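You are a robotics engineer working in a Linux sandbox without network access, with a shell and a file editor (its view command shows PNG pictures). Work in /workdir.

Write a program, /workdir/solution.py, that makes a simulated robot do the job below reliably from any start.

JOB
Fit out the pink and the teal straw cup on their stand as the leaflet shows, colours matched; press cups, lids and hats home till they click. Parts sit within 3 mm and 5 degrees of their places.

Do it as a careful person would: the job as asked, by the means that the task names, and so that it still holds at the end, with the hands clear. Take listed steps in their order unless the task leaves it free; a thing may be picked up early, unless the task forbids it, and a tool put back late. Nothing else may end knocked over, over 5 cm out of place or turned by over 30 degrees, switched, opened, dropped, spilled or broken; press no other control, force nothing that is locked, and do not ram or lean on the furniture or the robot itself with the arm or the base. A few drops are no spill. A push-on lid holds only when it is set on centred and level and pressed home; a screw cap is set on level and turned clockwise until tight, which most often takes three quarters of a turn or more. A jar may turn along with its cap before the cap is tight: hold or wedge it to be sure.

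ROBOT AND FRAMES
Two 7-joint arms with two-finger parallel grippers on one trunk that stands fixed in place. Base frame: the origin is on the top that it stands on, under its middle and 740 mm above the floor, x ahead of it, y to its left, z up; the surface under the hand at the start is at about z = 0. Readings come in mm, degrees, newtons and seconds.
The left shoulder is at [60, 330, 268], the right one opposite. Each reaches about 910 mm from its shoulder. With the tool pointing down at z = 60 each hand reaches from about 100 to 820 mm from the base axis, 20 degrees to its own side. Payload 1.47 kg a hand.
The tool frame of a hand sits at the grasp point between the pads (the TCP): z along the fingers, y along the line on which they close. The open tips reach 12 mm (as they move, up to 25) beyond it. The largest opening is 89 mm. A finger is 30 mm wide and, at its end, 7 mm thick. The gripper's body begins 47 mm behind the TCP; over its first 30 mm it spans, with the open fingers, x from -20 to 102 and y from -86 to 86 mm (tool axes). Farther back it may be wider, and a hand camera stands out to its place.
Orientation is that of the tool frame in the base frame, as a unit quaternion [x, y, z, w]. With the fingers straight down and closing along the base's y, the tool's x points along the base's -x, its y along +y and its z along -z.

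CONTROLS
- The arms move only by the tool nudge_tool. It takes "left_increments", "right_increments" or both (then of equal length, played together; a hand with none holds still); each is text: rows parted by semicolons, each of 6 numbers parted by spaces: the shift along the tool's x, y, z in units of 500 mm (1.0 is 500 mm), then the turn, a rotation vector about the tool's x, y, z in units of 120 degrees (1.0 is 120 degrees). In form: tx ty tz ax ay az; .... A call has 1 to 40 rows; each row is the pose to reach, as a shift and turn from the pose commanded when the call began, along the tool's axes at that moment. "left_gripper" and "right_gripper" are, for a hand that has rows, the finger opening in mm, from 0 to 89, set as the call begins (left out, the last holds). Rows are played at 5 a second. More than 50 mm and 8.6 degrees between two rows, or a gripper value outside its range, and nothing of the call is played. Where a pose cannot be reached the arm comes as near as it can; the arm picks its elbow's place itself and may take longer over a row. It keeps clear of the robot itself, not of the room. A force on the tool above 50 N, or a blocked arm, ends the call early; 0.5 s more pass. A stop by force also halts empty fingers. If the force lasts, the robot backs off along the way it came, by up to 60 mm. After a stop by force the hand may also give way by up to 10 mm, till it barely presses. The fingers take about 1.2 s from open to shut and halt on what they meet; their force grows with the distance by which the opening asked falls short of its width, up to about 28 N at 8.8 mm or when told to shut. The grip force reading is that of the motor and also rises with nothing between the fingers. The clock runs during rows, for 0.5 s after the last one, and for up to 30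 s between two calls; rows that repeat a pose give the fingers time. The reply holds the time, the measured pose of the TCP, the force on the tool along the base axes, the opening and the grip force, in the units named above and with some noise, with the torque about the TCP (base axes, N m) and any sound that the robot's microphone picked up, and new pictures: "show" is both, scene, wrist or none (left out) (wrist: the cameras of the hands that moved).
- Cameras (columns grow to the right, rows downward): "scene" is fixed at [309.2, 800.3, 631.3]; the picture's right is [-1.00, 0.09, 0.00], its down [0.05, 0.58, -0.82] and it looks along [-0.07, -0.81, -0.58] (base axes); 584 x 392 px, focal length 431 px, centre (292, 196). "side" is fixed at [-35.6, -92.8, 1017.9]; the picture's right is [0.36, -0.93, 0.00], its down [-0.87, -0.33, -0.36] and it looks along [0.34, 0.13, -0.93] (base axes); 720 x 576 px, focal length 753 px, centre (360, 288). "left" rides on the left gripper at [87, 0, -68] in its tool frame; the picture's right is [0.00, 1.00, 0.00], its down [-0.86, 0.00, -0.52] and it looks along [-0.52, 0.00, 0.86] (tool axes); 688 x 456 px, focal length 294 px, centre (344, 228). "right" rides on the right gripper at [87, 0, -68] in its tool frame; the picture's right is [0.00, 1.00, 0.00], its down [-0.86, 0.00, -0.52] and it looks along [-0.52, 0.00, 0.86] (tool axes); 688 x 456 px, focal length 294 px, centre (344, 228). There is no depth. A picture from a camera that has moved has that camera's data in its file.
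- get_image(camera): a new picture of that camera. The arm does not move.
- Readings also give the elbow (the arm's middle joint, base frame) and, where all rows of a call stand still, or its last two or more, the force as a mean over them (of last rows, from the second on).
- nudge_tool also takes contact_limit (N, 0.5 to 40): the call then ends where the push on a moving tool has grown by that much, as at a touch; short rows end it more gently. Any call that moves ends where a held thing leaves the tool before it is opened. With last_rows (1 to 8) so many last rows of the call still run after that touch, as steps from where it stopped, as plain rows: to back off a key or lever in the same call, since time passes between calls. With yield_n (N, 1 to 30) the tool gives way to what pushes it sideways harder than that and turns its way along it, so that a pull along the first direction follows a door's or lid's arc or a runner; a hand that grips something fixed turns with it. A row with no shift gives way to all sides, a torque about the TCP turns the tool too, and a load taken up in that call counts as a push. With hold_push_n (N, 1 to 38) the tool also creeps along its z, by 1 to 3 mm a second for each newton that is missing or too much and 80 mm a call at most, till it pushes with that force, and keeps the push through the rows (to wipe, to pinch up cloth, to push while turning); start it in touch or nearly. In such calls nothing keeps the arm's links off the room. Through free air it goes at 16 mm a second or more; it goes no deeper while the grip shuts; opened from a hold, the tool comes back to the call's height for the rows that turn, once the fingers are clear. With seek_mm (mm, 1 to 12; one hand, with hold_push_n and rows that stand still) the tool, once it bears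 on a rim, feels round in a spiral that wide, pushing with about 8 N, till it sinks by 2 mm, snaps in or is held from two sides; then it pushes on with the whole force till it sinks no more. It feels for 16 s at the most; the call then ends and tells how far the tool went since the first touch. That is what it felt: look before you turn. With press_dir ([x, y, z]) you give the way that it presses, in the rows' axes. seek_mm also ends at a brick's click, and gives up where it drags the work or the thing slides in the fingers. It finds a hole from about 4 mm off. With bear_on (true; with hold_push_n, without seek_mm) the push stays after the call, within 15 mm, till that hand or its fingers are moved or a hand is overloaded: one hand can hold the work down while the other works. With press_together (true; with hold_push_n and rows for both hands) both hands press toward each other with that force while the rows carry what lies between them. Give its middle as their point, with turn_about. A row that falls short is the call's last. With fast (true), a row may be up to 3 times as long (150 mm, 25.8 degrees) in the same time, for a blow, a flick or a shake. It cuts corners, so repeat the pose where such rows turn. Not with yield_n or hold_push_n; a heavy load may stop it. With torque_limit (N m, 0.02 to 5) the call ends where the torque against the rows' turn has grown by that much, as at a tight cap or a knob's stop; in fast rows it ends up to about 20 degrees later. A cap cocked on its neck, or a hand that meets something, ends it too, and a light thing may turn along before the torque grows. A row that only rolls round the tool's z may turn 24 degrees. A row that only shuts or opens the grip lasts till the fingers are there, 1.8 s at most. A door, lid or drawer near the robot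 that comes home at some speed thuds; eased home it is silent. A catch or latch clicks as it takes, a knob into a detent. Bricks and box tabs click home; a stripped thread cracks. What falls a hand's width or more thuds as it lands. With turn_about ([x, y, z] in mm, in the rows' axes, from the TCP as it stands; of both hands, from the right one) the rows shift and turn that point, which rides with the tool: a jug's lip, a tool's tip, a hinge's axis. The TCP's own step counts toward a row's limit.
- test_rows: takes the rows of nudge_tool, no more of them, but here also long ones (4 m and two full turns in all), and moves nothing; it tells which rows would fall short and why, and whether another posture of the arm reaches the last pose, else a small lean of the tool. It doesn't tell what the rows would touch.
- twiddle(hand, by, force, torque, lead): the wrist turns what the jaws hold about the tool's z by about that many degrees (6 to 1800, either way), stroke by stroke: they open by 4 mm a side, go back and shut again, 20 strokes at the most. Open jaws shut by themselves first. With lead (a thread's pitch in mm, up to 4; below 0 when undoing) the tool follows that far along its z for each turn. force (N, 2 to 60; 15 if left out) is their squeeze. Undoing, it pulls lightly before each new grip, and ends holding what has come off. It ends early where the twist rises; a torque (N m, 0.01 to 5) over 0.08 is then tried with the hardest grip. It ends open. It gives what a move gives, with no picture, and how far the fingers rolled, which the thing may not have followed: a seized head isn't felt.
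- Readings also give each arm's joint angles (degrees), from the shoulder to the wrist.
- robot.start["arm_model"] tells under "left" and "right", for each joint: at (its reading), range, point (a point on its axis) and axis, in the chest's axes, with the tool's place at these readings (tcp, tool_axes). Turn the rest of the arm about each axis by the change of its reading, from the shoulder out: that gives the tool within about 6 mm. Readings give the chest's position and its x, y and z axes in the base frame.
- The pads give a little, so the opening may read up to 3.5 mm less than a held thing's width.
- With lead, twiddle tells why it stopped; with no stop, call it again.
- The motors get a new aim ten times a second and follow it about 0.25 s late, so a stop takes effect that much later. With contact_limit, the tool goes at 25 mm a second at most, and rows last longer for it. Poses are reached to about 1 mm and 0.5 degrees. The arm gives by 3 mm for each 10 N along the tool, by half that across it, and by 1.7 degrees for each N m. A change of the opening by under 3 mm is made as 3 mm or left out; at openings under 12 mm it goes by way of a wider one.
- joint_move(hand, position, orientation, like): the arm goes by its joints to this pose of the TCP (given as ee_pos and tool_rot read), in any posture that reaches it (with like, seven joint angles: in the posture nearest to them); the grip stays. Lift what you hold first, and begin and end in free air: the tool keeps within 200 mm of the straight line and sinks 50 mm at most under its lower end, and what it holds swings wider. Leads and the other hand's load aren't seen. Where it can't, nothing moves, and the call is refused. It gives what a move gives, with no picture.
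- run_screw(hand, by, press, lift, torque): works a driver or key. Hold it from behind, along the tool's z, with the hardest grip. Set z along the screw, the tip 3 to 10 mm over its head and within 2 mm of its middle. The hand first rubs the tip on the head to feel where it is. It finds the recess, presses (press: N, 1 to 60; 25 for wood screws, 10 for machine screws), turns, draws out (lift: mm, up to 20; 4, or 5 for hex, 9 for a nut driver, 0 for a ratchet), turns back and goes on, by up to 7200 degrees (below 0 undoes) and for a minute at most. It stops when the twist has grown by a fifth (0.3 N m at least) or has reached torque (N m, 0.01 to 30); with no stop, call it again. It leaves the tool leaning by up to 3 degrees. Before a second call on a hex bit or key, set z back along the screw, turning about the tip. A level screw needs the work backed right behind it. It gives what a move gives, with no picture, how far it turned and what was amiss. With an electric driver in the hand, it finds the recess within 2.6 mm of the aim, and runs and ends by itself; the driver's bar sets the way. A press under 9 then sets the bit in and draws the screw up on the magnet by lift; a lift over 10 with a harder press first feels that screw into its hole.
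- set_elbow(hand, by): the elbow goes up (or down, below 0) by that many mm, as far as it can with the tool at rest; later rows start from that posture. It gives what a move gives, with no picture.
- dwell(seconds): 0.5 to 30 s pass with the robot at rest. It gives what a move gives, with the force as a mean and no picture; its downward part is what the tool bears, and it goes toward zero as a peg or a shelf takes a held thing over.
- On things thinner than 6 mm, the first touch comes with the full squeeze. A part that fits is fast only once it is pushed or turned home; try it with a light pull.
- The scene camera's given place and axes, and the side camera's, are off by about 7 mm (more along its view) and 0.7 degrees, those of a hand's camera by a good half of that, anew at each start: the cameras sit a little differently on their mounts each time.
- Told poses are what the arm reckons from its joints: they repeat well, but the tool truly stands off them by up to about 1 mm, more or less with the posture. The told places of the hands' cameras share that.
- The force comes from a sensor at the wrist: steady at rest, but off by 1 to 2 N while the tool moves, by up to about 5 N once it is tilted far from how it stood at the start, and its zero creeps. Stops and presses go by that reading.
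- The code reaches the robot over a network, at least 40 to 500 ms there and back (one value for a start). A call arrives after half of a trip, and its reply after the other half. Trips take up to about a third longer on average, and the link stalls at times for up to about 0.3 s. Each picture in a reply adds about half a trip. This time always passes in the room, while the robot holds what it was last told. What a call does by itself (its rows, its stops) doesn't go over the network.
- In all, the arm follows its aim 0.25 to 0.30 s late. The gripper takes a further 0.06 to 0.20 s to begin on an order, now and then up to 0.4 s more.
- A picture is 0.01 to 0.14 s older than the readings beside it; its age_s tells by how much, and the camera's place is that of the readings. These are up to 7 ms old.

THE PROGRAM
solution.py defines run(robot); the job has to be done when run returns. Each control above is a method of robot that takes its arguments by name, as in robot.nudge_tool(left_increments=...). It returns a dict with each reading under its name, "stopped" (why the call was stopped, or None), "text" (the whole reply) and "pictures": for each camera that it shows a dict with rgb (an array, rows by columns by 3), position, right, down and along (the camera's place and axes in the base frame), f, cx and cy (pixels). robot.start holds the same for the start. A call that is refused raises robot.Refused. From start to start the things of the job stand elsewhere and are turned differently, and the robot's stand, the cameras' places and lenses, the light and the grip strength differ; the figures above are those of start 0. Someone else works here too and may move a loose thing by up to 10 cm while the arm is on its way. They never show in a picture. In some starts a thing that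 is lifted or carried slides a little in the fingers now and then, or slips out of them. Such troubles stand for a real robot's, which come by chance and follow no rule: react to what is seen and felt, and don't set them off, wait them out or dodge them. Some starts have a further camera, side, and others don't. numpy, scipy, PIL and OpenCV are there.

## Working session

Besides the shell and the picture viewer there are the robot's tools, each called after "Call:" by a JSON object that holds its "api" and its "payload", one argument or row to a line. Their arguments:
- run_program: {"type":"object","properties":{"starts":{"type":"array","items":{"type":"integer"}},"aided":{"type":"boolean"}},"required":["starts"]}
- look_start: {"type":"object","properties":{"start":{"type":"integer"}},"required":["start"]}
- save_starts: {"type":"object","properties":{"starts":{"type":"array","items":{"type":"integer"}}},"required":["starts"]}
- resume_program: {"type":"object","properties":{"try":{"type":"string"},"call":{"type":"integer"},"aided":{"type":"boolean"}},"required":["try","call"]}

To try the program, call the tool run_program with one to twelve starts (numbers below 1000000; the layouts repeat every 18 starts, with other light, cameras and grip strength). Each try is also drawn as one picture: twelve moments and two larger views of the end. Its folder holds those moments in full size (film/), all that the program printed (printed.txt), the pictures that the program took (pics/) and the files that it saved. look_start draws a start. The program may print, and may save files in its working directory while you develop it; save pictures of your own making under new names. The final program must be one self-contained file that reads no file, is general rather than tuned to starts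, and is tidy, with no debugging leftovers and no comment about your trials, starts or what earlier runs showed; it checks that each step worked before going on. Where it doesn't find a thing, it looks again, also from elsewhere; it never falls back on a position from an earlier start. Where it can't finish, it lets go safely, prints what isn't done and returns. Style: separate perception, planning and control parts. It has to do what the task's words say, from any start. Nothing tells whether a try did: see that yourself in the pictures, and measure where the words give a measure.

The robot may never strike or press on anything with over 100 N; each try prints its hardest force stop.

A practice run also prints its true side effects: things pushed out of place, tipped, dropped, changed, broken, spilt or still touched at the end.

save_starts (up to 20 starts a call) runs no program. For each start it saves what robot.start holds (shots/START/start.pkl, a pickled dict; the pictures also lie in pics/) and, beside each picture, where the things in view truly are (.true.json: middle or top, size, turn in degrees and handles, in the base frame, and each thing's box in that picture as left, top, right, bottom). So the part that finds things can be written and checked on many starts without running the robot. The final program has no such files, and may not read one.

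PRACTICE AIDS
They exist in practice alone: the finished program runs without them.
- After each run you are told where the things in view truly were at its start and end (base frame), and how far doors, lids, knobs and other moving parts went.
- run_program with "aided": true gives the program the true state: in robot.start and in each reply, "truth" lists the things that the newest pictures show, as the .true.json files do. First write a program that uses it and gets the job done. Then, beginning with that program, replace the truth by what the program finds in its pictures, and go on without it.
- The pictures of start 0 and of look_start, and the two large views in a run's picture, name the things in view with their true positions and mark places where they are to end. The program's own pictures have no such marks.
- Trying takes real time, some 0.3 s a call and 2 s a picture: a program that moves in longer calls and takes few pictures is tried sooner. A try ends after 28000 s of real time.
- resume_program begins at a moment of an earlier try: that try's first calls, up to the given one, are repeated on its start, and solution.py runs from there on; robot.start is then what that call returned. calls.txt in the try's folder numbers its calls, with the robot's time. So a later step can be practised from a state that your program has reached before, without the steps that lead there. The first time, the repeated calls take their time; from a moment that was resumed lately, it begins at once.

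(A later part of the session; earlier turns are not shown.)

Call:
{"api": "run_program", "payload": {
  "starts": [9,16,3,4],
  "aided": true
}}

```text
start 9: the program ran to its end; ended at 894 s after 596 calls; force stops 0; side effects: none; picture: runs/014_start9/film.png
truly, at the start (base frame, mm): white cup stand middle [361.0, 59.0, 13.0], turned 91.0 degrees; pink cup boot middle [254.0, -141.0, 21.0], turned -92.0 degrees; pink handle ring middle [423.0, -171.0, 40.0], turned -92.0 degrees; pink straw middle [424.0, -311.0, 91.0], turned -92.0 degrees; snowflake charm middle [247.0, -216.0, 21.0], turned -92.0 degrees; teal cup boot middle [346.0, 335.0, 21.0], turned 179.0 degrees; teal handle ring middle [420.0, 280.0, 40.0], turned -94.0 degrees; teal straw middle [434.0, 419.0, 91.0], turned -94.0 degrees; snowflake charm middle [249.0, 341.0, 21.0], turned -94.0 degrees; pink glitter cup middle [340.0, -294.0, 66.0], turned -92.0 degrees; pink cup lid middle [339.0, -163.0, 17.0], turned 75.0 degrees; pink straw hat middle [319.0, -234.0, 16.0], turned 59.0 degrees; teal glitter cup middle [348.0, 410.0, 66.0], turned -94.0 degrees; teal cup lid middle [323.0, 237.0, 17.0], turned 166.0 degrees; teal straw hat middle [211.0, 236.0, 15.0], turned 164.0 degrees; pink parts board middle [337.0, -219.0, 32.0], turned -92.0 degrees
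truly, at the end (base frame, mm): white cup stand middle [361.0, 59.0, 13.0], turned 91.0 degrees; pink cup boot middle [363.0, -9.0, 29.0], turned -106.0 degrees; pink handle ring middle [363.0, -9.0, 100.0], turned -89.0 degrees; pink straw middle [363.0, -9.0, 113.0], turned -45.0 degrees; snowflake charm middle [363.0, -10.0, 149.0], turned -29.0 degrees; teal cup boot middle [360.0, 127.0, 29.0], turned -164.0 degrees; teal handle ring middle [361.0, 127.0, 100.0], turned -88.0 degrees; teal straw middle [361.0, 128.0, 113.0], turned -135.0 degrees; snowflake charm middle [249.0, 341.0, 21.0], turned -94.0 degrees; pink glitter cup middle [363.0, -9.0, 78.0], turned -46.0 degrees; pink cup lid middle [363.0, -9.0, 136.0], turned 77.0 degrees; pink straw hat middle [321.0, -236.0, 15.0], turned 12.0 degrees; teal glitter cup middle [360.0, 127.0, 78.0], turned -152.0 degrees; teal cup lid middle [360.0, 127.0, 136.0], turned 152.0 degrees; teal straw hat middle [211.0, 236.0, 15.0], turned 164.0 degrees; teal parts board middle [339.0, 335.0, 32.0], turned -94.0 degrees
Stopped: no way to take the charm. Not done: teal charm, pink hat, teal hat.

start 16: the program ran to its end; ended at 1521 s after 792 calls; force stops 0; side effects: none; picture: runs/014_start16/film.png
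truly, at the start (base frame, mm): white cup stand middle [302.0, 54.0, 13.0], turned -65.0 degrees; pink cup boot middle [238.0, -153.0, 21.0], turned -100.0 degrees; pink handle ring middle [402.0, -206.0, 40.0], turned -100.0 degrees; pink straw middle [383.0, -345.0, 91.0], turned -100.0 degrees; snowflake charm middle [221.0, -226.0, 21.0], turned -100.0 degrees; teal cup boot middle [243.0, 255.0, 21.0], turned -90.0 degrees; teal handle ring middle [413.0, 280.0, 40.0], turned -90.0 degrees; teal straw middle [418.0, 420.0, 91.0], turned -90.0 degrees; snowflake charm middle [238.0, 330.0, 21.0], turned -90.0 degrees; pink glitter cup middle [313.0, -292.0, 35.0], turned -7.0 degrees; pink cup lid middle [309.0, -211.0, 17.0], turned -100.0 degrees; pink straw hat middle [208.0, -300.0, 22.0], turned -100.0 degrees; teal glitter cup middle [333.0, 405.0, 66.0], turned -90.0 degrees; teal cup lid middle [323.0, 300.0, 17.0], turned -90.0 degrees; teal straw hat middle [180.0, 396.0, 7.0], turned 153.0 degrees; pink parts board middle [309.0, -241.0, 32.0], turned -100.0 degrees
truly, at the end (base frame, mm): white cup stand middle [302.0, 54.0, 13.0], turned -65.0 degrees; pink cup boot middle [273.0, 115.0, 29.0], turned 161.0 degrees; pink handle ring middle [273.0, 115.0, 100.0], turned -155.0 degrees; pink straw middle [273.0, 115.0, 113.0], turned -30.0 degrees; snowflake charm middle [273.0, 115.0, 149.0], turned -65.0 degrees; teal cup boot middle [331.0, -8.0, 29.0], turned -127.0 degrees; teal handle ring middle [331.0, -8.0, 100.0], turned -65.0 degrees; teal straw middle [331.0, -9.0, 113.0], turned -169.0 degrees; snowflake charm middle [331.0, -9.0, 149.0], turned -5.0 degrees; pink glitter cup middle [273.0, 115.0, 78.0], turned 177.0 degrees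; pink cup lid middle [273.0, 115.0, 136.0], turned -151.0 degrees; pink straw hat middle [275.0, 114.0, 199.0], turned -119.0 degrees; teal glitter cup middle [331.0, -8.0, 78.0], turned -156.0 degrees; teal cup lid middle [331.0, -8.0, 136.0], turned -110.0 degrees; teal straw hat middle [331.0, -8.0, 199.0], turned -101.0 degrees; teal parts board middle [328.0, 330.0, 32.0], turned -90.0 degrees
No click was heard from the pink lid.

start 3: the program ran to its end; ended at 940 s after 498 calls; force stops 0; side effects: none; picture: runs/014_start3/film.png
truly, at the start (base frame, mm): white cup stand middle [289.0, 3.0, 13.0], turned 173.0 degrees; pink cup boot middle [243.0, -195.0, 21.0], turned -90.0 degrees; pink handle ring middle [413.0, -220.0, 40.0], turned -90.0 degrees; pink straw middle [418.0, -360.0, 91.0], turned -90.0 degrees; snowflake charm middle [238.0, -270.0, 21.0], turned -90.0 degrees; teal cup boot middle [225.0, 256.0, 21.0], turned -103.0 degrees; teal handle ring middle [320.0, 180.0, 31.0], turned -17.0 degrees; teal straw middle [434.0, 376.0, 91.0], turned -103.0 degrees; snowflake charm middle [238.0, 330.0, 21.0], turned -103.0 degrees; pink glitter cup middle [329.0, -304.0, 35.0], turned -8.0 degrees; pink cup lid middle [329.0, -218.0, 17.0], turned 11.0 degrees; pink straw hat middle [238.0, -345.0, 22.0], turned -90.0 degrees; teal glitter cup middle [322.0, 364.0, 35.0], turned -47.0 degrees; teal cup lid middle [314.0, 281.0, 17.0], turned -103.0 degrees; teal straw hat middle [374.0, 283.0, 15.0], turned -162.0 degrees; teal parts board middle [325.0, 309.0, 32.0], turned -103.0 degrees
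truly, at the end (base frame, mm): white cup stand middle [289.0, 3.0, 13.0], turned 173.0 degrees; pink cup boot middle [357.0, -5.0, 29.0], turned -82.0 degrees; pink handle ring middle [356.0, -5.0, 100.0], turned -6.0 degrees; pink straw middle [357.0, -6.0, 113.0], turned -37.0 degrees; snowflake charm middle [238.0, -270.0, 21.0], turned -90.0 degrees; teal cup boot middle [222.0, 12.0, 29.0], turned -140.0 degrees; teal handle ring middle [222.0, 12.0, 100.0], turned -7.0 degrees; teal straw middle [222.0, 12.0, 113.0], turned -155.0 degrees; snowflake charm middle [238.0, 330.0, 21.0], turned -103.0 degrees; pink glitter cup middle [357.0, -5.0, 78.0], turned -168.0 degrees; pink cup lid middle [357.0, -5.0, 136.0], turned -12.0 degrees; pink straw hat middle [238.0, -345.0, 22.0], turned -90.0 degrees; teal glitter cup middle [222.0, 12.0, 78.0], turned 64.0 degrees; teal cup lid middle [222.0, 12.0, 136.0], turned -170.0 degrees; teal straw hat middle [374.0, 283.0, 15.0], turned -162.0 degrees; pink parts board middle [328.0, -270.0, 32.0], turned -90.0 degrees
Stopped: no way to take the charm. Not done: pink charm, teal charm, pink hat, teal hat.

start 4: the program ran to its end; ended at 758 s after 485 calls; force stops 0; side effects: none; picture: runs/014_start4/film.png
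truly, at the start (base frame, mm): white cup stand middle [286.0, 5.0, 13.0], turned 104.0 degrees; pink cup boot middle [428.0, -166.0, 21.0], turned -73.0 degrees; pink handle ring middle [435.0, -255.0, 21.0], turned -174.0 degrees; pink straw middle [418.0, -360.0, 91.0], turned -90.0 degrees; snowflake charm middle [238.0, -270.0, 21.0], turned -90.0 degrees; teal cup boot middle [244.0, 204.0, 21.0], turned -90.0 degrees; teal handle ring middle [414.0, 229.0, 40.0], turned -90.0 degrees; teal straw middle [419.0, 369.0, 91.0], turned -90.0 degrees; snowflake charm middle [239.0, 279.0, 21.0], turned -90.0 degrees; pink glitter cup middle [333.0, -345.0, 66.0], turned -90.0 degrees; pink cup lid middle [326.0, -274.0, 17.0], turned -90.0 degrees; pink straw hat middle [269.0, -327.0, 15.0], turned -103.0 degrees; teal glitter cup middle [358.0, 356.0, 35.0], turned -108.0 degrees; teal cup lid middle [324.0, 249.0, 17.0], turned -90.0 degrees; teal straw hat middle [239.0, 354.0, 22.0], turned -90.0 degrees; pink parts board middle [328.0, -270.0, 32.0], turned -90.0 degrees
truly, at the end (base frame, mm): white cup stand middle [286.0, 5.0, 13.0], turned 104.0 degrees; pink cup boot middle [303.0, -60.0, 29.0], turned -51.0 degrees; pink handle ring middle [302.0, -60.0, 100.0], turned -75.0 degrees; pink straw middle [303.0, -61.0, 113.0], turned -21.0 degrees; snowflake charm middle [236.0, -269.0, 21.0], turned -90.0 degrees; teal cup boot middle [270.0, 71.0, 29.0], turned -99.0 degrees; teal handle ring middle [270.0, 72.0, 100.0], turned -75.0 degrees; teal straw middle [270.0, 71.0, 113.0], turned -133.0 degrees; snowflake charm middle [239.0, 279.0, 21.0], turned -90.0 degrees; pink glitter cup middle [303.0, -60.0, 78.0], turned -45.0 degrees; pink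 cup lid middle [303.0, -60.0, 136.0], turned -61.0 degrees; pink straw hat middle [266.0, -326.0, 15.0], turned -103.0 degrees; teal glitter cup middle [270.0, 71.0, 78.0], turned -33.0 degrees; teal cup lid middle [270.0, 71.0, 136.0], turned -135.0 degrees; teal straw hat middle [239.0, 354.0, 22.0], turned -90.0 degrees; pink parts board middle [326.0, -268.0, 32.0], turned -90.0 degrees
Stopped: no way to take the charm. Not done: pink charm, teal charm, pink hat, teal hat.
```

```bash
cd /workdir; ls; ls runs; wc -l src/*.py; cat build.sh
```

```text
ba.py
base.py
build.sh
dev_close.py
dev_collect.py
devlog.py
dims.py
dv.py
ed.py
fake.py
geo0.py
mont.py
moves.py
ov.py
pics
rect.py
runs
shots
sol.py
solution.py
src
src_v1
start0
t.py
t2.py
t_kin.py
tdet.py
tplan.py
tr.py
v
x1.py
xp.py
002_start4
003_start1
004_start1
005_start1
006_start1
007_start20
007_start22
007_start33
008_start10
008_start3
009_start1
010_start1
010_start14
010_start9
011_start1
012_start1
013_start16
013_start9
014_start16
014_start3
014_start4
014_start9
    18 src/00_head.py
   266 src/10_geometry.py
   114 src/20_parts.py
   143 src/25_robot.py
    52 src/30_world.py
   288 src/40_perception.py
   318 src/45_search.py
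   106 src/47_tracking.py
   235 src/50_planning.py
   217 src/55_grasps.py
   125 src/60_control.py
   162 src/70_work.py
   364 src/80_job.py
  2408 total
#!/bin/bash
# build.sh -> dev build (sol.py = solution.py, with logging); build.sh final -> solution.py without #DEV lines
cd /workdir
if [ "$1" = final ]; then cat src/*.py | grep -v '#DEV' > solution.py; cp solution.py final.py
else cat src/*.py devlog.py > sol.py; cat sol.py "$@" > solution.py; fi
```

```bash
cd /workdir; cat src/00_head.py src/10_geometry.py src/20_parts.py src/25_robot.py src/30_world.py
```

```text
"""Fits out the pink and the teal straw cup on their stand.

Sections: geometry, models, perception, planning, control, the job.
Lengths are in mm, forces in N, angles in radians unless a name says degrees.
A pose is a 4 x 4 matrix in the base frame.
"""
from copy import copy
from dataclasses import dataclass, field, replace
from functools import lru_cache
from itertools import cycle, islice, product

import cv2
import numpy as np
from scipy import ndimage
from scipy.sparse import csgraph
from scipy.spatial import cKDTree
from scipy.spatial.transform import Rotation


# =====================================================================================
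# Geometry
# =====================================================================================

X, Y, Z = np.eye(3)


def unit(vectors):
    vectors = np.asarray(vectors, float)
    return vectors / np.maximum(np.linalg.norm(vectors, axis=-1, keepdims=True), 1e-12)


def pose_of(rotation=np.eye(3), position=(0, 0, 0)):
    rotation, position = np.asarray(rotation, float), np.asarray(position, float)
    pose = np.zeros(np.broadcast_shapes(rotation.shape[:-2], position.shape[:-1]) + (4, 4))
    pose[..., :3, :3], pose[..., :3, 3], pose[..., 3, 3] = rotation, position, 1
    return pose


def shift(x=0.0, y=0.0, z=0.0):
    return pose_of(position=(x, y, z))


def turn(axis, degrees):
    """The pose or poses that turn about an axis through the origin."""
    vectors = np.multiply.outer(np.radians(degrees), unit(axis))
    return pose_of(Rotation.from_rotvec(vectors).as_matrix())


def inverse(pose):
    back = np.swapaxes(pose[..., :3, :3], -1, -2)
    return pose_of(back, -(back @ pose[..., :3, 3:])[..., 0])


def apply(pose, points):
    """Points (n x 3) carried by a pose, or by each of several poses."""
    return np.asarray(points) @ np.swapaxes(pose[..., :3, :3], -1, -2) + pose[..., None, :3, 3]


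def moved(pose, offset):
    """The pose shifted along the base axes."""
    return pose_of(pose[..., :3, :3], pose[..., :3, 3] + offset)


def twisted(pose, twist):
    """The pose shifted and turned about its own origin, both along the base axes."""
    spin = Rotation.from_rotvec(twist[3:]) * Rotation.from_matrix(pose[:3, :3])
    return pose_of(spin.as_matrix(), pose[:3, 3] + twist[:3])


def twist_between(start, end):
    spin = end[..., :3, :3] @ np.swapaxes(start[..., :3, :3], -1, -2)
    return np.concatenate([end[..., :3, 3] - start[..., :3, 3],
                           Rotation.from_matrix(spin).as_rotvec()], axis=-1)


def line_between(start, end, step, step_degrees=8.0):
    """Evenly spaced poses after start, up to and including end."""
    twist = twist_between(start, end)
    count = int(max(1, np.ceil(np.linalg.norm(twist[:3]) / step),
                    np.ceil(np.degrees(np.linalg.norm(twist[3:])) / step_degrees)))
    return np.array([twisted(start, twist * k / count) for k in range(1, count + 1)])


def nearest_on(path, pose):
    """The pose on a path, straight from pose to pose, that lies nearest to the given one."""
    poses = np.vstack([line_between(start, end, 0.1) for start, end in zip(path, path[1:])])
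    return poses[np.linalg.norm(poses[:, :3, 3] - pose[:3, 3], axis=1).argmin()]


def degrees_between(first, second):
    return np.degrees(np.arccos(np.clip(np.sum(unit(first) * unit(second), axis=-1), -1, 1)))


def aligned(pose, axis):
    """The pose turned about its origin, the shortest way, till its z lies along axis."""
    pivot = np.cross(pose[:3, 2], axis)
    spin = unit(pivot) * np.radians(degrees_between(pose[:3, 2], axis))
    return twisted(pose, np.r_[0, 0, 0, spin])


def level_y(pose):
    """The pose turned about its z till its y is level; an upright one then heads along x."""
    axis = pose[:3, 2]
    level = np.cross(Z, axis) if abs(axis[2]) < 0.998 else np.cross(axis, X)
    return pose_of(np.array([np.cross(unit(level), axis), unit(level), axis]).T, pose[:3, 3])


def heading(pose):
    """The direction of a pose's x axis seen from above, in degrees."""
    return np.degrees(np.arctan2(pose[1, 0], pose[0, 0]))


def wrapped(degrees, period=360.0):
    return (degrees + period / 2) % period - period / 2


class Outline:
    """Distance to a line of corners in a plane; below zero inside a closed one."""

    def __init__(self, corners, closed=True):
        corners = np.asarray(corners, float)
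        self.cell = max(0.25, np.ptp(corners, axis=0).min() / 150)
        self.low, self.high = corners.min(0) - 8, corners.max(0) + 8
        axes = [np.arange(a, b + 2 * self.cell, self.cell) for a, b in zip(self.low, self.high)]
        grid = np.stack(np.meshgrid(*axes, indexing='ij'), -1)
        self.table = np.full(grid.shape[:2], np.inf)
        inside = np.zeros(grid.shape[:2], bool)
        ends = np.roll(corners, -1, 0) if closed else corners[1:]
        for a, b in zip(corners, ends):
            along = np.clip((grid - a) @ (b - a) / ((b - a) @ (b - a)), 0, 1)
            gap = np.linalg.norm(grid - a - along[..., None] * (b - a), axis=-1)
            self.table = np.minimum(self.table, gap)
            if closed and a[1] != b[1]:
                crossing = a[0] + (grid[..., 1] - a[1]) * (b[0] - a[0]) / (b[1] - a[1])
                spanned = (a[1] > grid[..., 1]) != (b[1] > grid[..., 1])
                inside ^= spanned & (grid[..., 0] < crossing)
        self.table[inside] *= -1

    def distance(self, u, v):
        near_u = np.clip(u, self.low[0], self.high[0])
        near_v = np.clip(v, self.low[1], self.high[1])
        index = [(near_u - self.low[0]) / self.cell, (near_v - self.low[1]) / self.cell]
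        return (ndimage.map_coordinates(self.table, index, order=1)
                + np.hypot(u - near_u, v - near_v))


# Each solid gives distance(points) and a skin: a grid of vertices, whose rows are closed
# loops, with the material of each band between two rows.

class Lathe:
    """A solid of revolution about z, from (radius, height, material of the next band)."""

    def __init__(self, profile, centre=(0, 0, 0), sides=48):
        section = np.array([corner[:2] for corner in profile], float)
        self.centre = np.array(centre, float)
        self.outline = Outline(section - [7, 0] * (section[:, :1] == 0))
        section = np.vstack([section, section[:1]])
        angles = np.linspace(0, 2 * np.pi, sides, endpoint=False)
        self.skin = self.centre + np.stack([np.outer(section[:, 0], np.cos(angles)),
                                            np.outer(section[:, 0], np.sin(angles)),
                                            np.outer(section[:, 1], np.ones(sides))], -1)
        self.materials = [corner[2] for corner in profile]

    def distance(self, points):
        x, y, z = (points - self.centre).T
        return self.outline.distance(np.hypot(x, y), z)


class Prism:
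    """An anticlockwise polygon drawn out along z."""

    def __init__(self, corners, bottom, top, material):
        self.outline, self.bottom, self.top = Outline(corners), bottom, top
        corners = np.asarray(corners, float)
        middle = corners.mean(0) + 1e-3 * (corners - corners.mean(0))
        rows = [(middle, bottom), (corners, bottom), (corners, top), (middle, top)]
        self.skin = np.array([np.c_[loop, np.full(len(loop), z)] for loop, z in rows])
        self.materials = [material] * 3

    def distance(self, points):
        side = self.outline.distance(points[:, 0], points[:, 1])
        end = np.maximum(self.bottom - points[:, 2], points[:, 2] - self.top)
        return (np.hypot(np.maximum(side, 0), np.maximum(end, 0))
                + np.minimum(np.maximum(side, end), 0))


class Rod:
    """A round rod along a line of (x, z) corners in the plane y = 0."""

    def __init__(self, corners, radius, material, sides=24):
        self.outline, self.radius = Outline(corners, closed=False), radius
        spine = np.insert(np.asarray(corners, float), 1, 0, axis=1)
        across = np.cross(Y, unit(np.gradient(spine, axis=0)))
        angles = np.linspace(0, 2 * np.pi, sides, endpoint=False)[:, None]
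        self.skin = spine[:, None] + radius * (across[:, None] * np.cos(angles)
                                               + Y * np.sin(angles))
        self.materials = [material] * (len(spine) - 1)

    def distance(self, points):
        in_plane = self.outline.distance(points[:, 0], points[:, 2])
        return np.hypot(in_plane, points[:, 1]) - self.radius


def cylinder(radius, bottom, top, material, centre=(0, 0, 0)):
    corners = [(0, bottom), (radius, bottom), (radius, top), (0, top)]
    return Lathe([(*corner, material) for corner in corners], centre)


def tube(inner, outer, bottom, top, material, centre=(0, 0, 0), sides=48):
    corners = [(inner, bottom), (outer, bottom), (outer, top), (inner, top)]
    return Lathe([(*corner, material) for corner in corners], centre, sides)


def block(x_range, y_range, z_range, material):
    (x0, x1), (y0, y1) = x_range, y_range
    return Prism([(x0, y0), (x1, y0), (x1, y1), (x0, y1)], *z_range, material)


@dataclass
class Edges:
    """Sample points on the edges of a skin, with the two faces that meet at each."""
    point: np.ndarray
    tangent: np.ndarray
    normals: np.ndarray
    inward: np.ndarray
    materials: np.ndarray


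def skin_edges(solid, spacing):
    skin, materials = solid.skin, solid.materials
    following = np.roll(skin, -1, axis=1)
    centres = (skin[:-1] + skin[1:] + following[:-1] + following[1:]) / 4
    normals = np.cross(following[1:] - skin[:-1], skin[1:] - following[:-1])
    real = np.linalg.norm(normals, axis=-1) > 1e-6
    normals = unit(normals)
    if isinstance(solid, Prism):
        normals[0], normals[2] = -Z, Z
    bands, sides = real.shape
    closed = np.allclose(skin[0], skin[-1])
    found = []
    for band, side in product(range(bands), range(sides)):
        face = (band, side)
        neighbours = [((band, side - 1), skin[band + 1, side])]
        if band or closed:
            neighbours.append(((band - 1, side), following[band, side]))
        for other, end in neighbours:
            start = skin[band, side]
            alike = materials[band] == materials[other[0]]
            flat = abs(normals[face] @ normals[other]) > 0.99999
            if not (real[face] and real[other]) or (flat and alike):
                continue
            count = int(np.ceil(np.linalg.norm(end - start) / spacing))
            for share in (np.arange(count) + 0.5) / max(count, 1):
                point = start + share * (end - start)
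                found.append((point, end - start, (normals[face], normals[other]),
                              (centres[face] - point, centres[other] - point),
                              (materials[band], materials[other[0]])))
    return found


class Shape:
    """A rigid body made of solids."""

    def __init__(self, *solids, spacing=3.0):
        self.solids = solids
        vertices = np.vstack([solid.skin.reshape(-1, 3) for solid in solids])
        self.low, self.high = vertices.min(0), vertices.max(0)
        self.middle = (self.low + self.high) / 2
        self.corners = np.array(list(product(*zip(self.low, self.high))))
        self.reach = np.linalg.norm(vertices - self.middle, axis=1).max()
        columns = zip(*(edge for solid in solids for edge in skin_edges(solid, spacing)))
        self.edges = Edges(*map(np.array, columns))
        self.edges.tangent = unit(self.edges.tangent)

    def distance(self, points):
        return np.min([solid.distance(points) for solid in self.solids], axis=0)

    def surface(self, spacing, materials=None):
        """Points on the surface, about one to each cube of that size."""
        points = self.edges.point
        if materials is not None:
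            points = points[np.isin(self.edges.materials, materials).all(1)]
        return points[np.unique(np.floor(points / spacing), axis=0, return_index=True)[1]]


# =====================================================================================
# Models. A part's origin is the middle of its underside, its z axis points up when fitted.
# =====================================================================================

PAINT, WHITE, STEEL, GLITTER, WOOD, BLACK, PINK, TEAL, HOLLOW = range(9)
COLOUR_NAMES = {PINK: 'pink', TEAL: 'teal'}


def made_of(material, *corners):
    return [(*corner, material) for corner in corners]


def snowflake_outline():
    half_arm = [(9.1, 1.7), (13.05, 1.7), (16.35, 5.65), (17.7, 4.4), (15.4, 1.7), (20.9, 1.7)]
    arm = [(x, -y) for x, y in half_arm] + half_arm[::-1] + [(8.03, 4.64)]
    return np.vstack([apply(turn(Z, 60 * k), np.c_[arm, np.zeros(len(arm))])[:, :2]
                      for k in range(6)])


def handle(side):
    spine = [(28, 52), (45.3, 51.5), (51.7, 45), (52.2, 32), (51.8, 18.3), (43.2, 5), (41.5, 2.5)]
    return Rod([(side * x, z) for x, z in spine], 4.2, PAINT)


BOOT = Shape(Lathe(made_of(PAINT, (0, 0), (29, 0), (29.9, 25.8), (28.2, 25.8), (27.3, 5.0),
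                           (0, 5.0))))
CUP = Shape(Lathe(made_of(STEEL, (0, 0)) + made_of(GLITTER, (26.8, 0))
                  + made_of(STEEL, (26.8, 96.3), (23.9, 96.4), (23.9, 114.8))
                  + made_of(HOLLOW, (22.2, 114.8), (22.2, 9.6), (0, 9.6))))
HANDLES = Shape(tube(24.85, 28.95, 46.1, 57, PAINT), handle(1), handle(-1))
LID = Shape(Lathe(made_of(PAINT, (4.5, 0), (21.5, 0), (21.5, 7.6), (28.4, 7.6), (28.4, 16.2),
                          (26.8, 17.9), (6.2, 17.9), (4.5, 14))))
STRAW = Shape(tube(3, 4, 0, 165, PAINT, sides=24))
CHARM = Shape(Prism(snowflake_outline(), 0, 7.8, WHITE), spacing=1.5)
HAT = Shape(Lathe(made_of(WHITE, (4.9, 0), (9.5, 0), (9.5, 6.2))
                  + made_of(PAINT, (8.5, 6.2), (8.35, 10), (7.55, 14), (6.3, 17), (4.15, 19.5))
                  + made_of(WHITE, (1.9, 20.8), (3.05, 22.2), (3.35, 23.9), (2.75, 25.5),
                            (1.4, 26.6), (0, 26.9))
                  + made_of(PAINT, (0, 12), (4.3, 12)), sides=32), spacing=1.5)

STAND_TOP = 15.5
SEAT_OFFSETS = {PINK: -68.0, TEAL: 68.0}
STAND = Shape(block((-119.8, 119.8), (-54.8, 54.8), (0, STAND_TOP), WHITE),
              *(tube(31.35, 34.85, STAND_TOP, 25, colour, (x, 0, 0))
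                for colour, x in SEAT_OFFSETS.items()))
BOARD_TOP = 8.0


def parts_board(side):
    """A board with a post for the handles, a holder for the straw and a peg for the charm."""
    post = made_of(WOOD, (0, 8), (16, 8), (16, 54), (28, 54), (28, 58), (22.3, 58), (22.3, 63),
                   (0, 63))
    return Shape(block((-124.6, 124.6), (-124.6, 124.6), (0, BOARD_TOP), WOOD),
                 Lathe(post, (85, 50 * side, 0)), tube(4.6, 12, 8, 50, WOOD, (90, -90 * side, 0)),
                 cylinder(7, 8, 17, WOOD, (-90, 0, 0)))


BOARDS = {PINK: parts_board(1), TEAL: parts_board(-1)}

LEAFLET_LEAN = 62.0
LEAFLET = Shape(block((0, 300), (-210, 210), (-1, 0), WHITE), spacing=6.0)


@dataclass(frozen=True)
class Pinch:
    """A stretch of a part, along its z, that the pads can close on from these azimuths."""
    width: float
    bottom: float
    top: float
    azimuths: tuple = tuple(range(0, 360, 15))
    x: float = 0.0
    cost: float = 0.0


@dataclass(eq=False)
class Kind:
    """A kind of thing. rests are the tilts about x that it may lie at, each with the height
    of its lowest point; period is the turn about z after which it looks the same, 0 if any.
    A part goes onto its mate. Its seat is its height over the stand's top when it is fitted,
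    entry how far it travels from the mouth of its fit to there, and if it is one that clicks,
    tips is the opening at which the finger tips press on it."""
    name: str
    shape: Shape
    rests: tuple
    period: float = 0.0
    pinches: tuple = ()
    mate: str = None
    seat: float = 0.0
    entry: float = 0.0
    tips: float = None


LOOSE = 4.0   # Between the table and the top of a board.
PARTS = (
    Kind('boot', BOOT, ((0, LOOSE), (90, LOOSE), (180, LOOSE)), 0, (Pinch(59.6, 12, 25.8),),
         'stand', seat=0.5, entry=9.0),
    Kind('cup', CUP, ((0, LOOSE), (90, LOOSE)), 0, (Pinch(53.6, 40, 96),),
         'boot', seat=5.4, entry=21.0, tips=42),
    Kind('handles', HANDLES, ((0, 8), (58, LOOSE), (180, LOOSE)), 180,
         (Pinch(57.9, 46.1, 57, (0, 180)),
          Pinch(57.9, 46.1, 57, (-40, -25, 25, 40, 140, 155, 205, 220), cost=1.5),
          *(Pinch(8.4, 19, 44, (-90, 0, 90, 180), x, cost=6) for x in (-52, 52))),
         'cup', seat=56.7, entry=17.5),
    Kind('lid', LID, ((0, LOOSE), (180, LOOSE)), 0, (Pinch(56.8, 7.6, 16.2),),
         'cup', seat=112.3, entry=7.6, tips=30),
    Kind('straw', STRAW, ((0, 8), (90, LOOSE)), 0, (Pinch(8, 128, 165),),
         'lid', seat=15.0, entry=115.0),
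    Kind('charm', CHARM, ((0, 17), (0, LOOSE)), 60, (Pinch(37.9, 0, 7.8, tuple(range(0, 360, 60))),),
         'straw', seat=130.2, entry=50.0),
    Kind('hat', HAT, ((0, LOOSE), (70, LOOSE), (106, LOOSE)), 0, (Pinch(19, 0, 6.2),),
         'straw', seat=168.0, entry=12.0, tips=0))
KINDS = {kind.name: kind for kind in (*PARTS, Kind('stand', STAND, ((0, 0),), 360),
                                      Kind('board', BOARDS[PINK], ((0, 0),), 90))}

# The robot. Its hand is described in the tool frame, as spheres (x, y, z, radius).

FULL_OPENING = 89.0
CAMERA_MOUNT = pose_of(np.array([Y, unit([-0.8558, 0, -0.5173]), unit([-0.5173, 0, 0.8558])]).T,
                       (87, 0, -68))
PALM_SPHERES = np.array([
    (4, -30, -70, 24), (4, 0, -70, 24), (4, 30, -70, 24), (0, -22, -105, 33), (0, 22, -105, 33),
    (0, -12, -140, 38), (0, 12, -140, 38), (0, 0, -175, 46), (-44, 0, -102, 27),
    (52, 0, -113, 10), (68, 0, -102, 10), (90, 0, -82, 23)])
COARSE_HAND = np.vstack([PALM_SPHERES, (0, -45, -20, 45), (0, 45, -20, 45)])
MAST_SPHERES = np.array([(55, 0, 70, 42), (0, 0, 45, 55), (-60, 0, 70, 45)]
                        + [(10 - 0.25 * z, 0, z, 28) for z in range(120, 700, 40)]
                        + [(-100, 0, 780, 75)])

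OPEN_FINGER_TIPS = Shape(*(block(x_range, sorted(side * np.array(y_range)), z_range, BLACK)
                           for side in (1, -1) for x_range, y_range, z_range in
                           [((-13.9, 15.5), (44.4, 46.5), (-22, 9.5)),
                            ((-14.2, 15.8), (46.5, 51.6), (-7, 8.9))]), spacing=1.0)


def tip_depth(opening):
    """How far the finger tips reach beyond the TCP; they swing forward as they shut."""
    return np.sqrt(55.0 ** 2 - (opening / 2 - 9.0) ** 2) - 30.0


def finger_spheres(opening):
    pad, tip = opening / 2, tip_depth(opening)
    plate = [(x, pad + 3.5, tip - back, 3.5)
             for x in (-12, -6, 0, 6, 12) for back in (3.5, 10, 17, 25, 34)]
    corners = [(x, pad + y, tip - 1, 1) for x in (-14, 14) for y in (1, 6)]
    links = [(0, pad + 8, tip - back, 7) for back in (17, 26, 35)]
    links += [(0, pad + 13, tip - 47, 14), (0, pad + 27, tip - 60, 13),
              (0, 43 + 0.39 * opening, -42 - 0.32 * opening, 13)]
    one = np.array(plate + corners + links)
    return np.vstack([one, one * [1, -1, 1, 1]])


def hand_spheres(opening):
    return np.vstack([finger_spheres(opening), PALM_SPHERES])


def carried(pose, spheres):
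    return np.c_[apply(pose, spheres[:, :3]), spheres[:, 3]]


class Chain:
    """The kinematics of one arm. Postures are arrays of seven joint angles."""

    def __init__(self, model, chest, side):
        self.side = side
        self.rest = np.radians(model['at'])
        self.low, self.high = np.radians(model['range']).T
        self.points = np.array(model['point']) + chest
        self.axes = unit(model['axis'])
        self.rest_tool = pose_of(Rotation.from_matrix(np.transpose(model['tool_axes'])).as_matrix(),
                                 np.add(model['tcp'], chest))
        self.cross = np.cross(np.eye(3), self.axes[:, None])
        self.owners, self.spheres = self.link_spheres()

    def link_spheres(self):
        """Spheres round the links at the rest posture, and the link that carries each."""
        _, shoulder, upper, elbow, wrist, _, flange = self.points
        outward = 1 if self.side == 'left' else -1
        across_shoulder, across_elbow, across_wrist = self.axes[1::2] * outward
        up, ahead = unit(upper - shoulder), -self.axes[4] * outward
        back = -self.rest_tool[:3, 2]
        spheres = [(0, shoulder - Z * drop, 52) for drop in (220, 160, 100, 50)]
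        spheres += [(1, shoulder - across_shoulder * off, 50) for off in (0, 70)]
        spheres += [(2, shoulder + up * 70 - across_shoulder * 60, 48),
                    (2, shoulder + up * 130, 58), (3, shoulder + up * 190, 52),
                    (3, (shoulder + up * 200 + elbow) / 2, 52)]
        spheres += [(4, elbow + across_elbow * off, 53) for off in (0, 40, 78)]
        spheres += [(4, (elbow + wrist - ahead * 270) / 2 + across_elbow * 70, 45),
                    (4, wrist - ahead * 270 + across_elbow * 40, 45),
                    (4, wrist - ahead * 240, 46), (5, wrist - ahead * 175, 46),
                    (5, wrist - ahead * 115 + across_wrist * 45, 38),
                    (5, wrist - ahead * 55 + across_wrist * 72, 38),
                    (5, wrist + across_wrist * 70, 42), (6, wrist - across_wrist * 15, 46)]
        spheres += [(6, flange + back * off, 44) for off in (55, 100, 125)]
        return (np.array([link for link, _, _ in spheres]),
                np.array([(*centre, radius) for _, centre, radius in spheres]))

    def links(self, postures):
        """How each link has moved from the rest posture: n x 8 poses."""
        change = (np.atleast_2d(postures) - self.rest)[..., None, None]
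        spin = (np.eye(3) + np.sin(change) * self.cross
                + (1 - np.cos(change)) * (self.cross @ self.cross))
        joints = pose_of(spin, self.points - (spin @ self.points[..., None])[..., 0])
        links = [np.broadcast_to(np.eye(4), joints[:, 0].shape)]
        for joint in range(7):
            links.append(links[-1] @ joints[:, joint])
        return np.stack(links, 1)

    def tool(self, postures):
        return self.links(postures)[:, 7] @ self.rest_tool

    def sphere_centres(self, links):
        carriers = links[:, self.owners]
        return (carriers[..., :3, :3] @ self.spheres[:, :3, None])[..., 0] + carriers[..., :3, 3]

    def solve(self, postures, targets, rounds, hold_swivel=False):
        """Damped least squares from the postures; also how far each misses its target."""
        postures = np.array(postures, float)
        lever = np.r_[np.ones(3), np.full(3, 250.0)]
        for step in range(rounds + 1):
            links = self.links(postures)
            tool = links[:, 7] @ self.rest_tool
            error = twist_between(tool, targets) * lever
            miss = np.linalg.norm(error, axis=1)
            if step == rounds or miss.max() < 0.02:
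                return postures, miss
            axes = (links[:, :7, :3, :3] @ self.axes[..., None])[..., 0]
            points = (links[:, :7, :3, :3] @ self.points[..., None])[..., 0] + links[:, :7, :3, 3]
            rates = np.concatenate([np.cross(axes, tool[:, None, :3, 3] - points), axes], -1) * lever
            if hold_swivel:
                rates[:, 2] = 0
            damping = (4 + 0.15 * miss[:, None, None] ** 2) * np.eye(6)
            push = np.linalg.solve(np.swapaxes(rates, 1, 2) @ rates + damping, error[..., None])
            postures += (rates @ push)[..., 0]

    def solutions(self, targets, swivels):
        """Postures for each target (targets x seeds x 7), and which of them are valid."""
        wrists = [(0, 75), (80, 60), (-80, 60), (150, 50), (0, -45)]
        seeds = np.radians([(0, -10, swivel, 120, roll, pitch, 0)
                            for swivel, (roll, pitch) in product(swivels, wrists)])
        postures = np.tile(seeds, (len(targets), 1))
        goals = np.repeat(targets, len(seeds), axis=0)
        offset = goals[:, :3, 3] - 250 * goals[:, :3, 2] - self.points[0]
        postures[:, 0] = (np.arctan2(offset[:, 1], offset[:, 0]) * self.axes[0, 2]
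                          - postures[:, 2])
        tool = self.tool(postures)
        roll = np.arctan2(np.sum(goals[:, :3, 0] * tool[:, :3, 1], 1),
                          np.sum(goals[:, :3, 0] * tool[:, :3, 0], 1))
        postures[:, 6] = roll * np.sign(self.axes[6] @ self.rest_tool[:3, 2])
        postures, miss = self.solve(postures, goals, 22, hold_swivel=True)
        postures = np.radians(wrapped(np.degrees(postures)))
        valid = (miss < 0.3) & (self.joint_room(postures) > np.radians(4))
        return postures.reshape(len(targets), -1, 7), valid.reshape(len(targets), -1)

    def joint_room(self, postures):
        return np.minimum(postures - self.low, self.high - postures).min(-1)


@dataclass(eq=False)
class Thing:
    """A rigid thing in the room. While it is held, grip is its pose in the tool frame."""
    name: str
    shape: Shape
    pose: np.ndarray
    colour: int = None
    grip: np.ndarray = None

    def distance(self, points):
        return self.shape.distance(apply(inverse(self.pose), points))

    @property
    def middle(self):
        return apply(self.pose, [self.shape.middle])[0]


FAR = 50.0


@dataclass
class World:
    """The things on the table, and the free room round them. Hands travel above
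    safe_height, which clears whatever may stand there unseen."""
    things: list = field(default_factory=list)
    safe_height: float = 190.0
    right_wall: float = -485.0
    front_wall: float = 690.0
    shelf: tuple = (455.0, 650.0)

    def named(self, name):
        return [thing for thing in self.things if thing.name == name]

    def gaps(self, centres, radii=0.0, skip=()):
        """From spheres to the nearest thing or wall, up to FAR."""
        flat = centres.reshape(-1, 3)
        x, y, z = flat.T
        distances = np.minimum.reduce([
            z, y - self.right_wall, self.front_wall - x,
            np.maximum(self.shelf[0] - x, self.shelf[1] - z),
            np.broadcast_to(FAR + radii, centres.shape[:-1]).ravel()])
        for thing in self.things:
            if thing in skip or thing.grip is not None:
                continue
            corners = apply(thing.pose, thing.shape.corners)
            outside = np.maximum(corners.min(0) - flat, flat - corners.max(0))
            near = np.flatnonzero((outside < np.maximum(distances, 0)[:, None]).all(1))
            if len(near):
                distances[near] = np.minimum(distances[near], thing.distance(flat[near]))
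        return distances.reshape(centres.shape[:-1]) - radii
```

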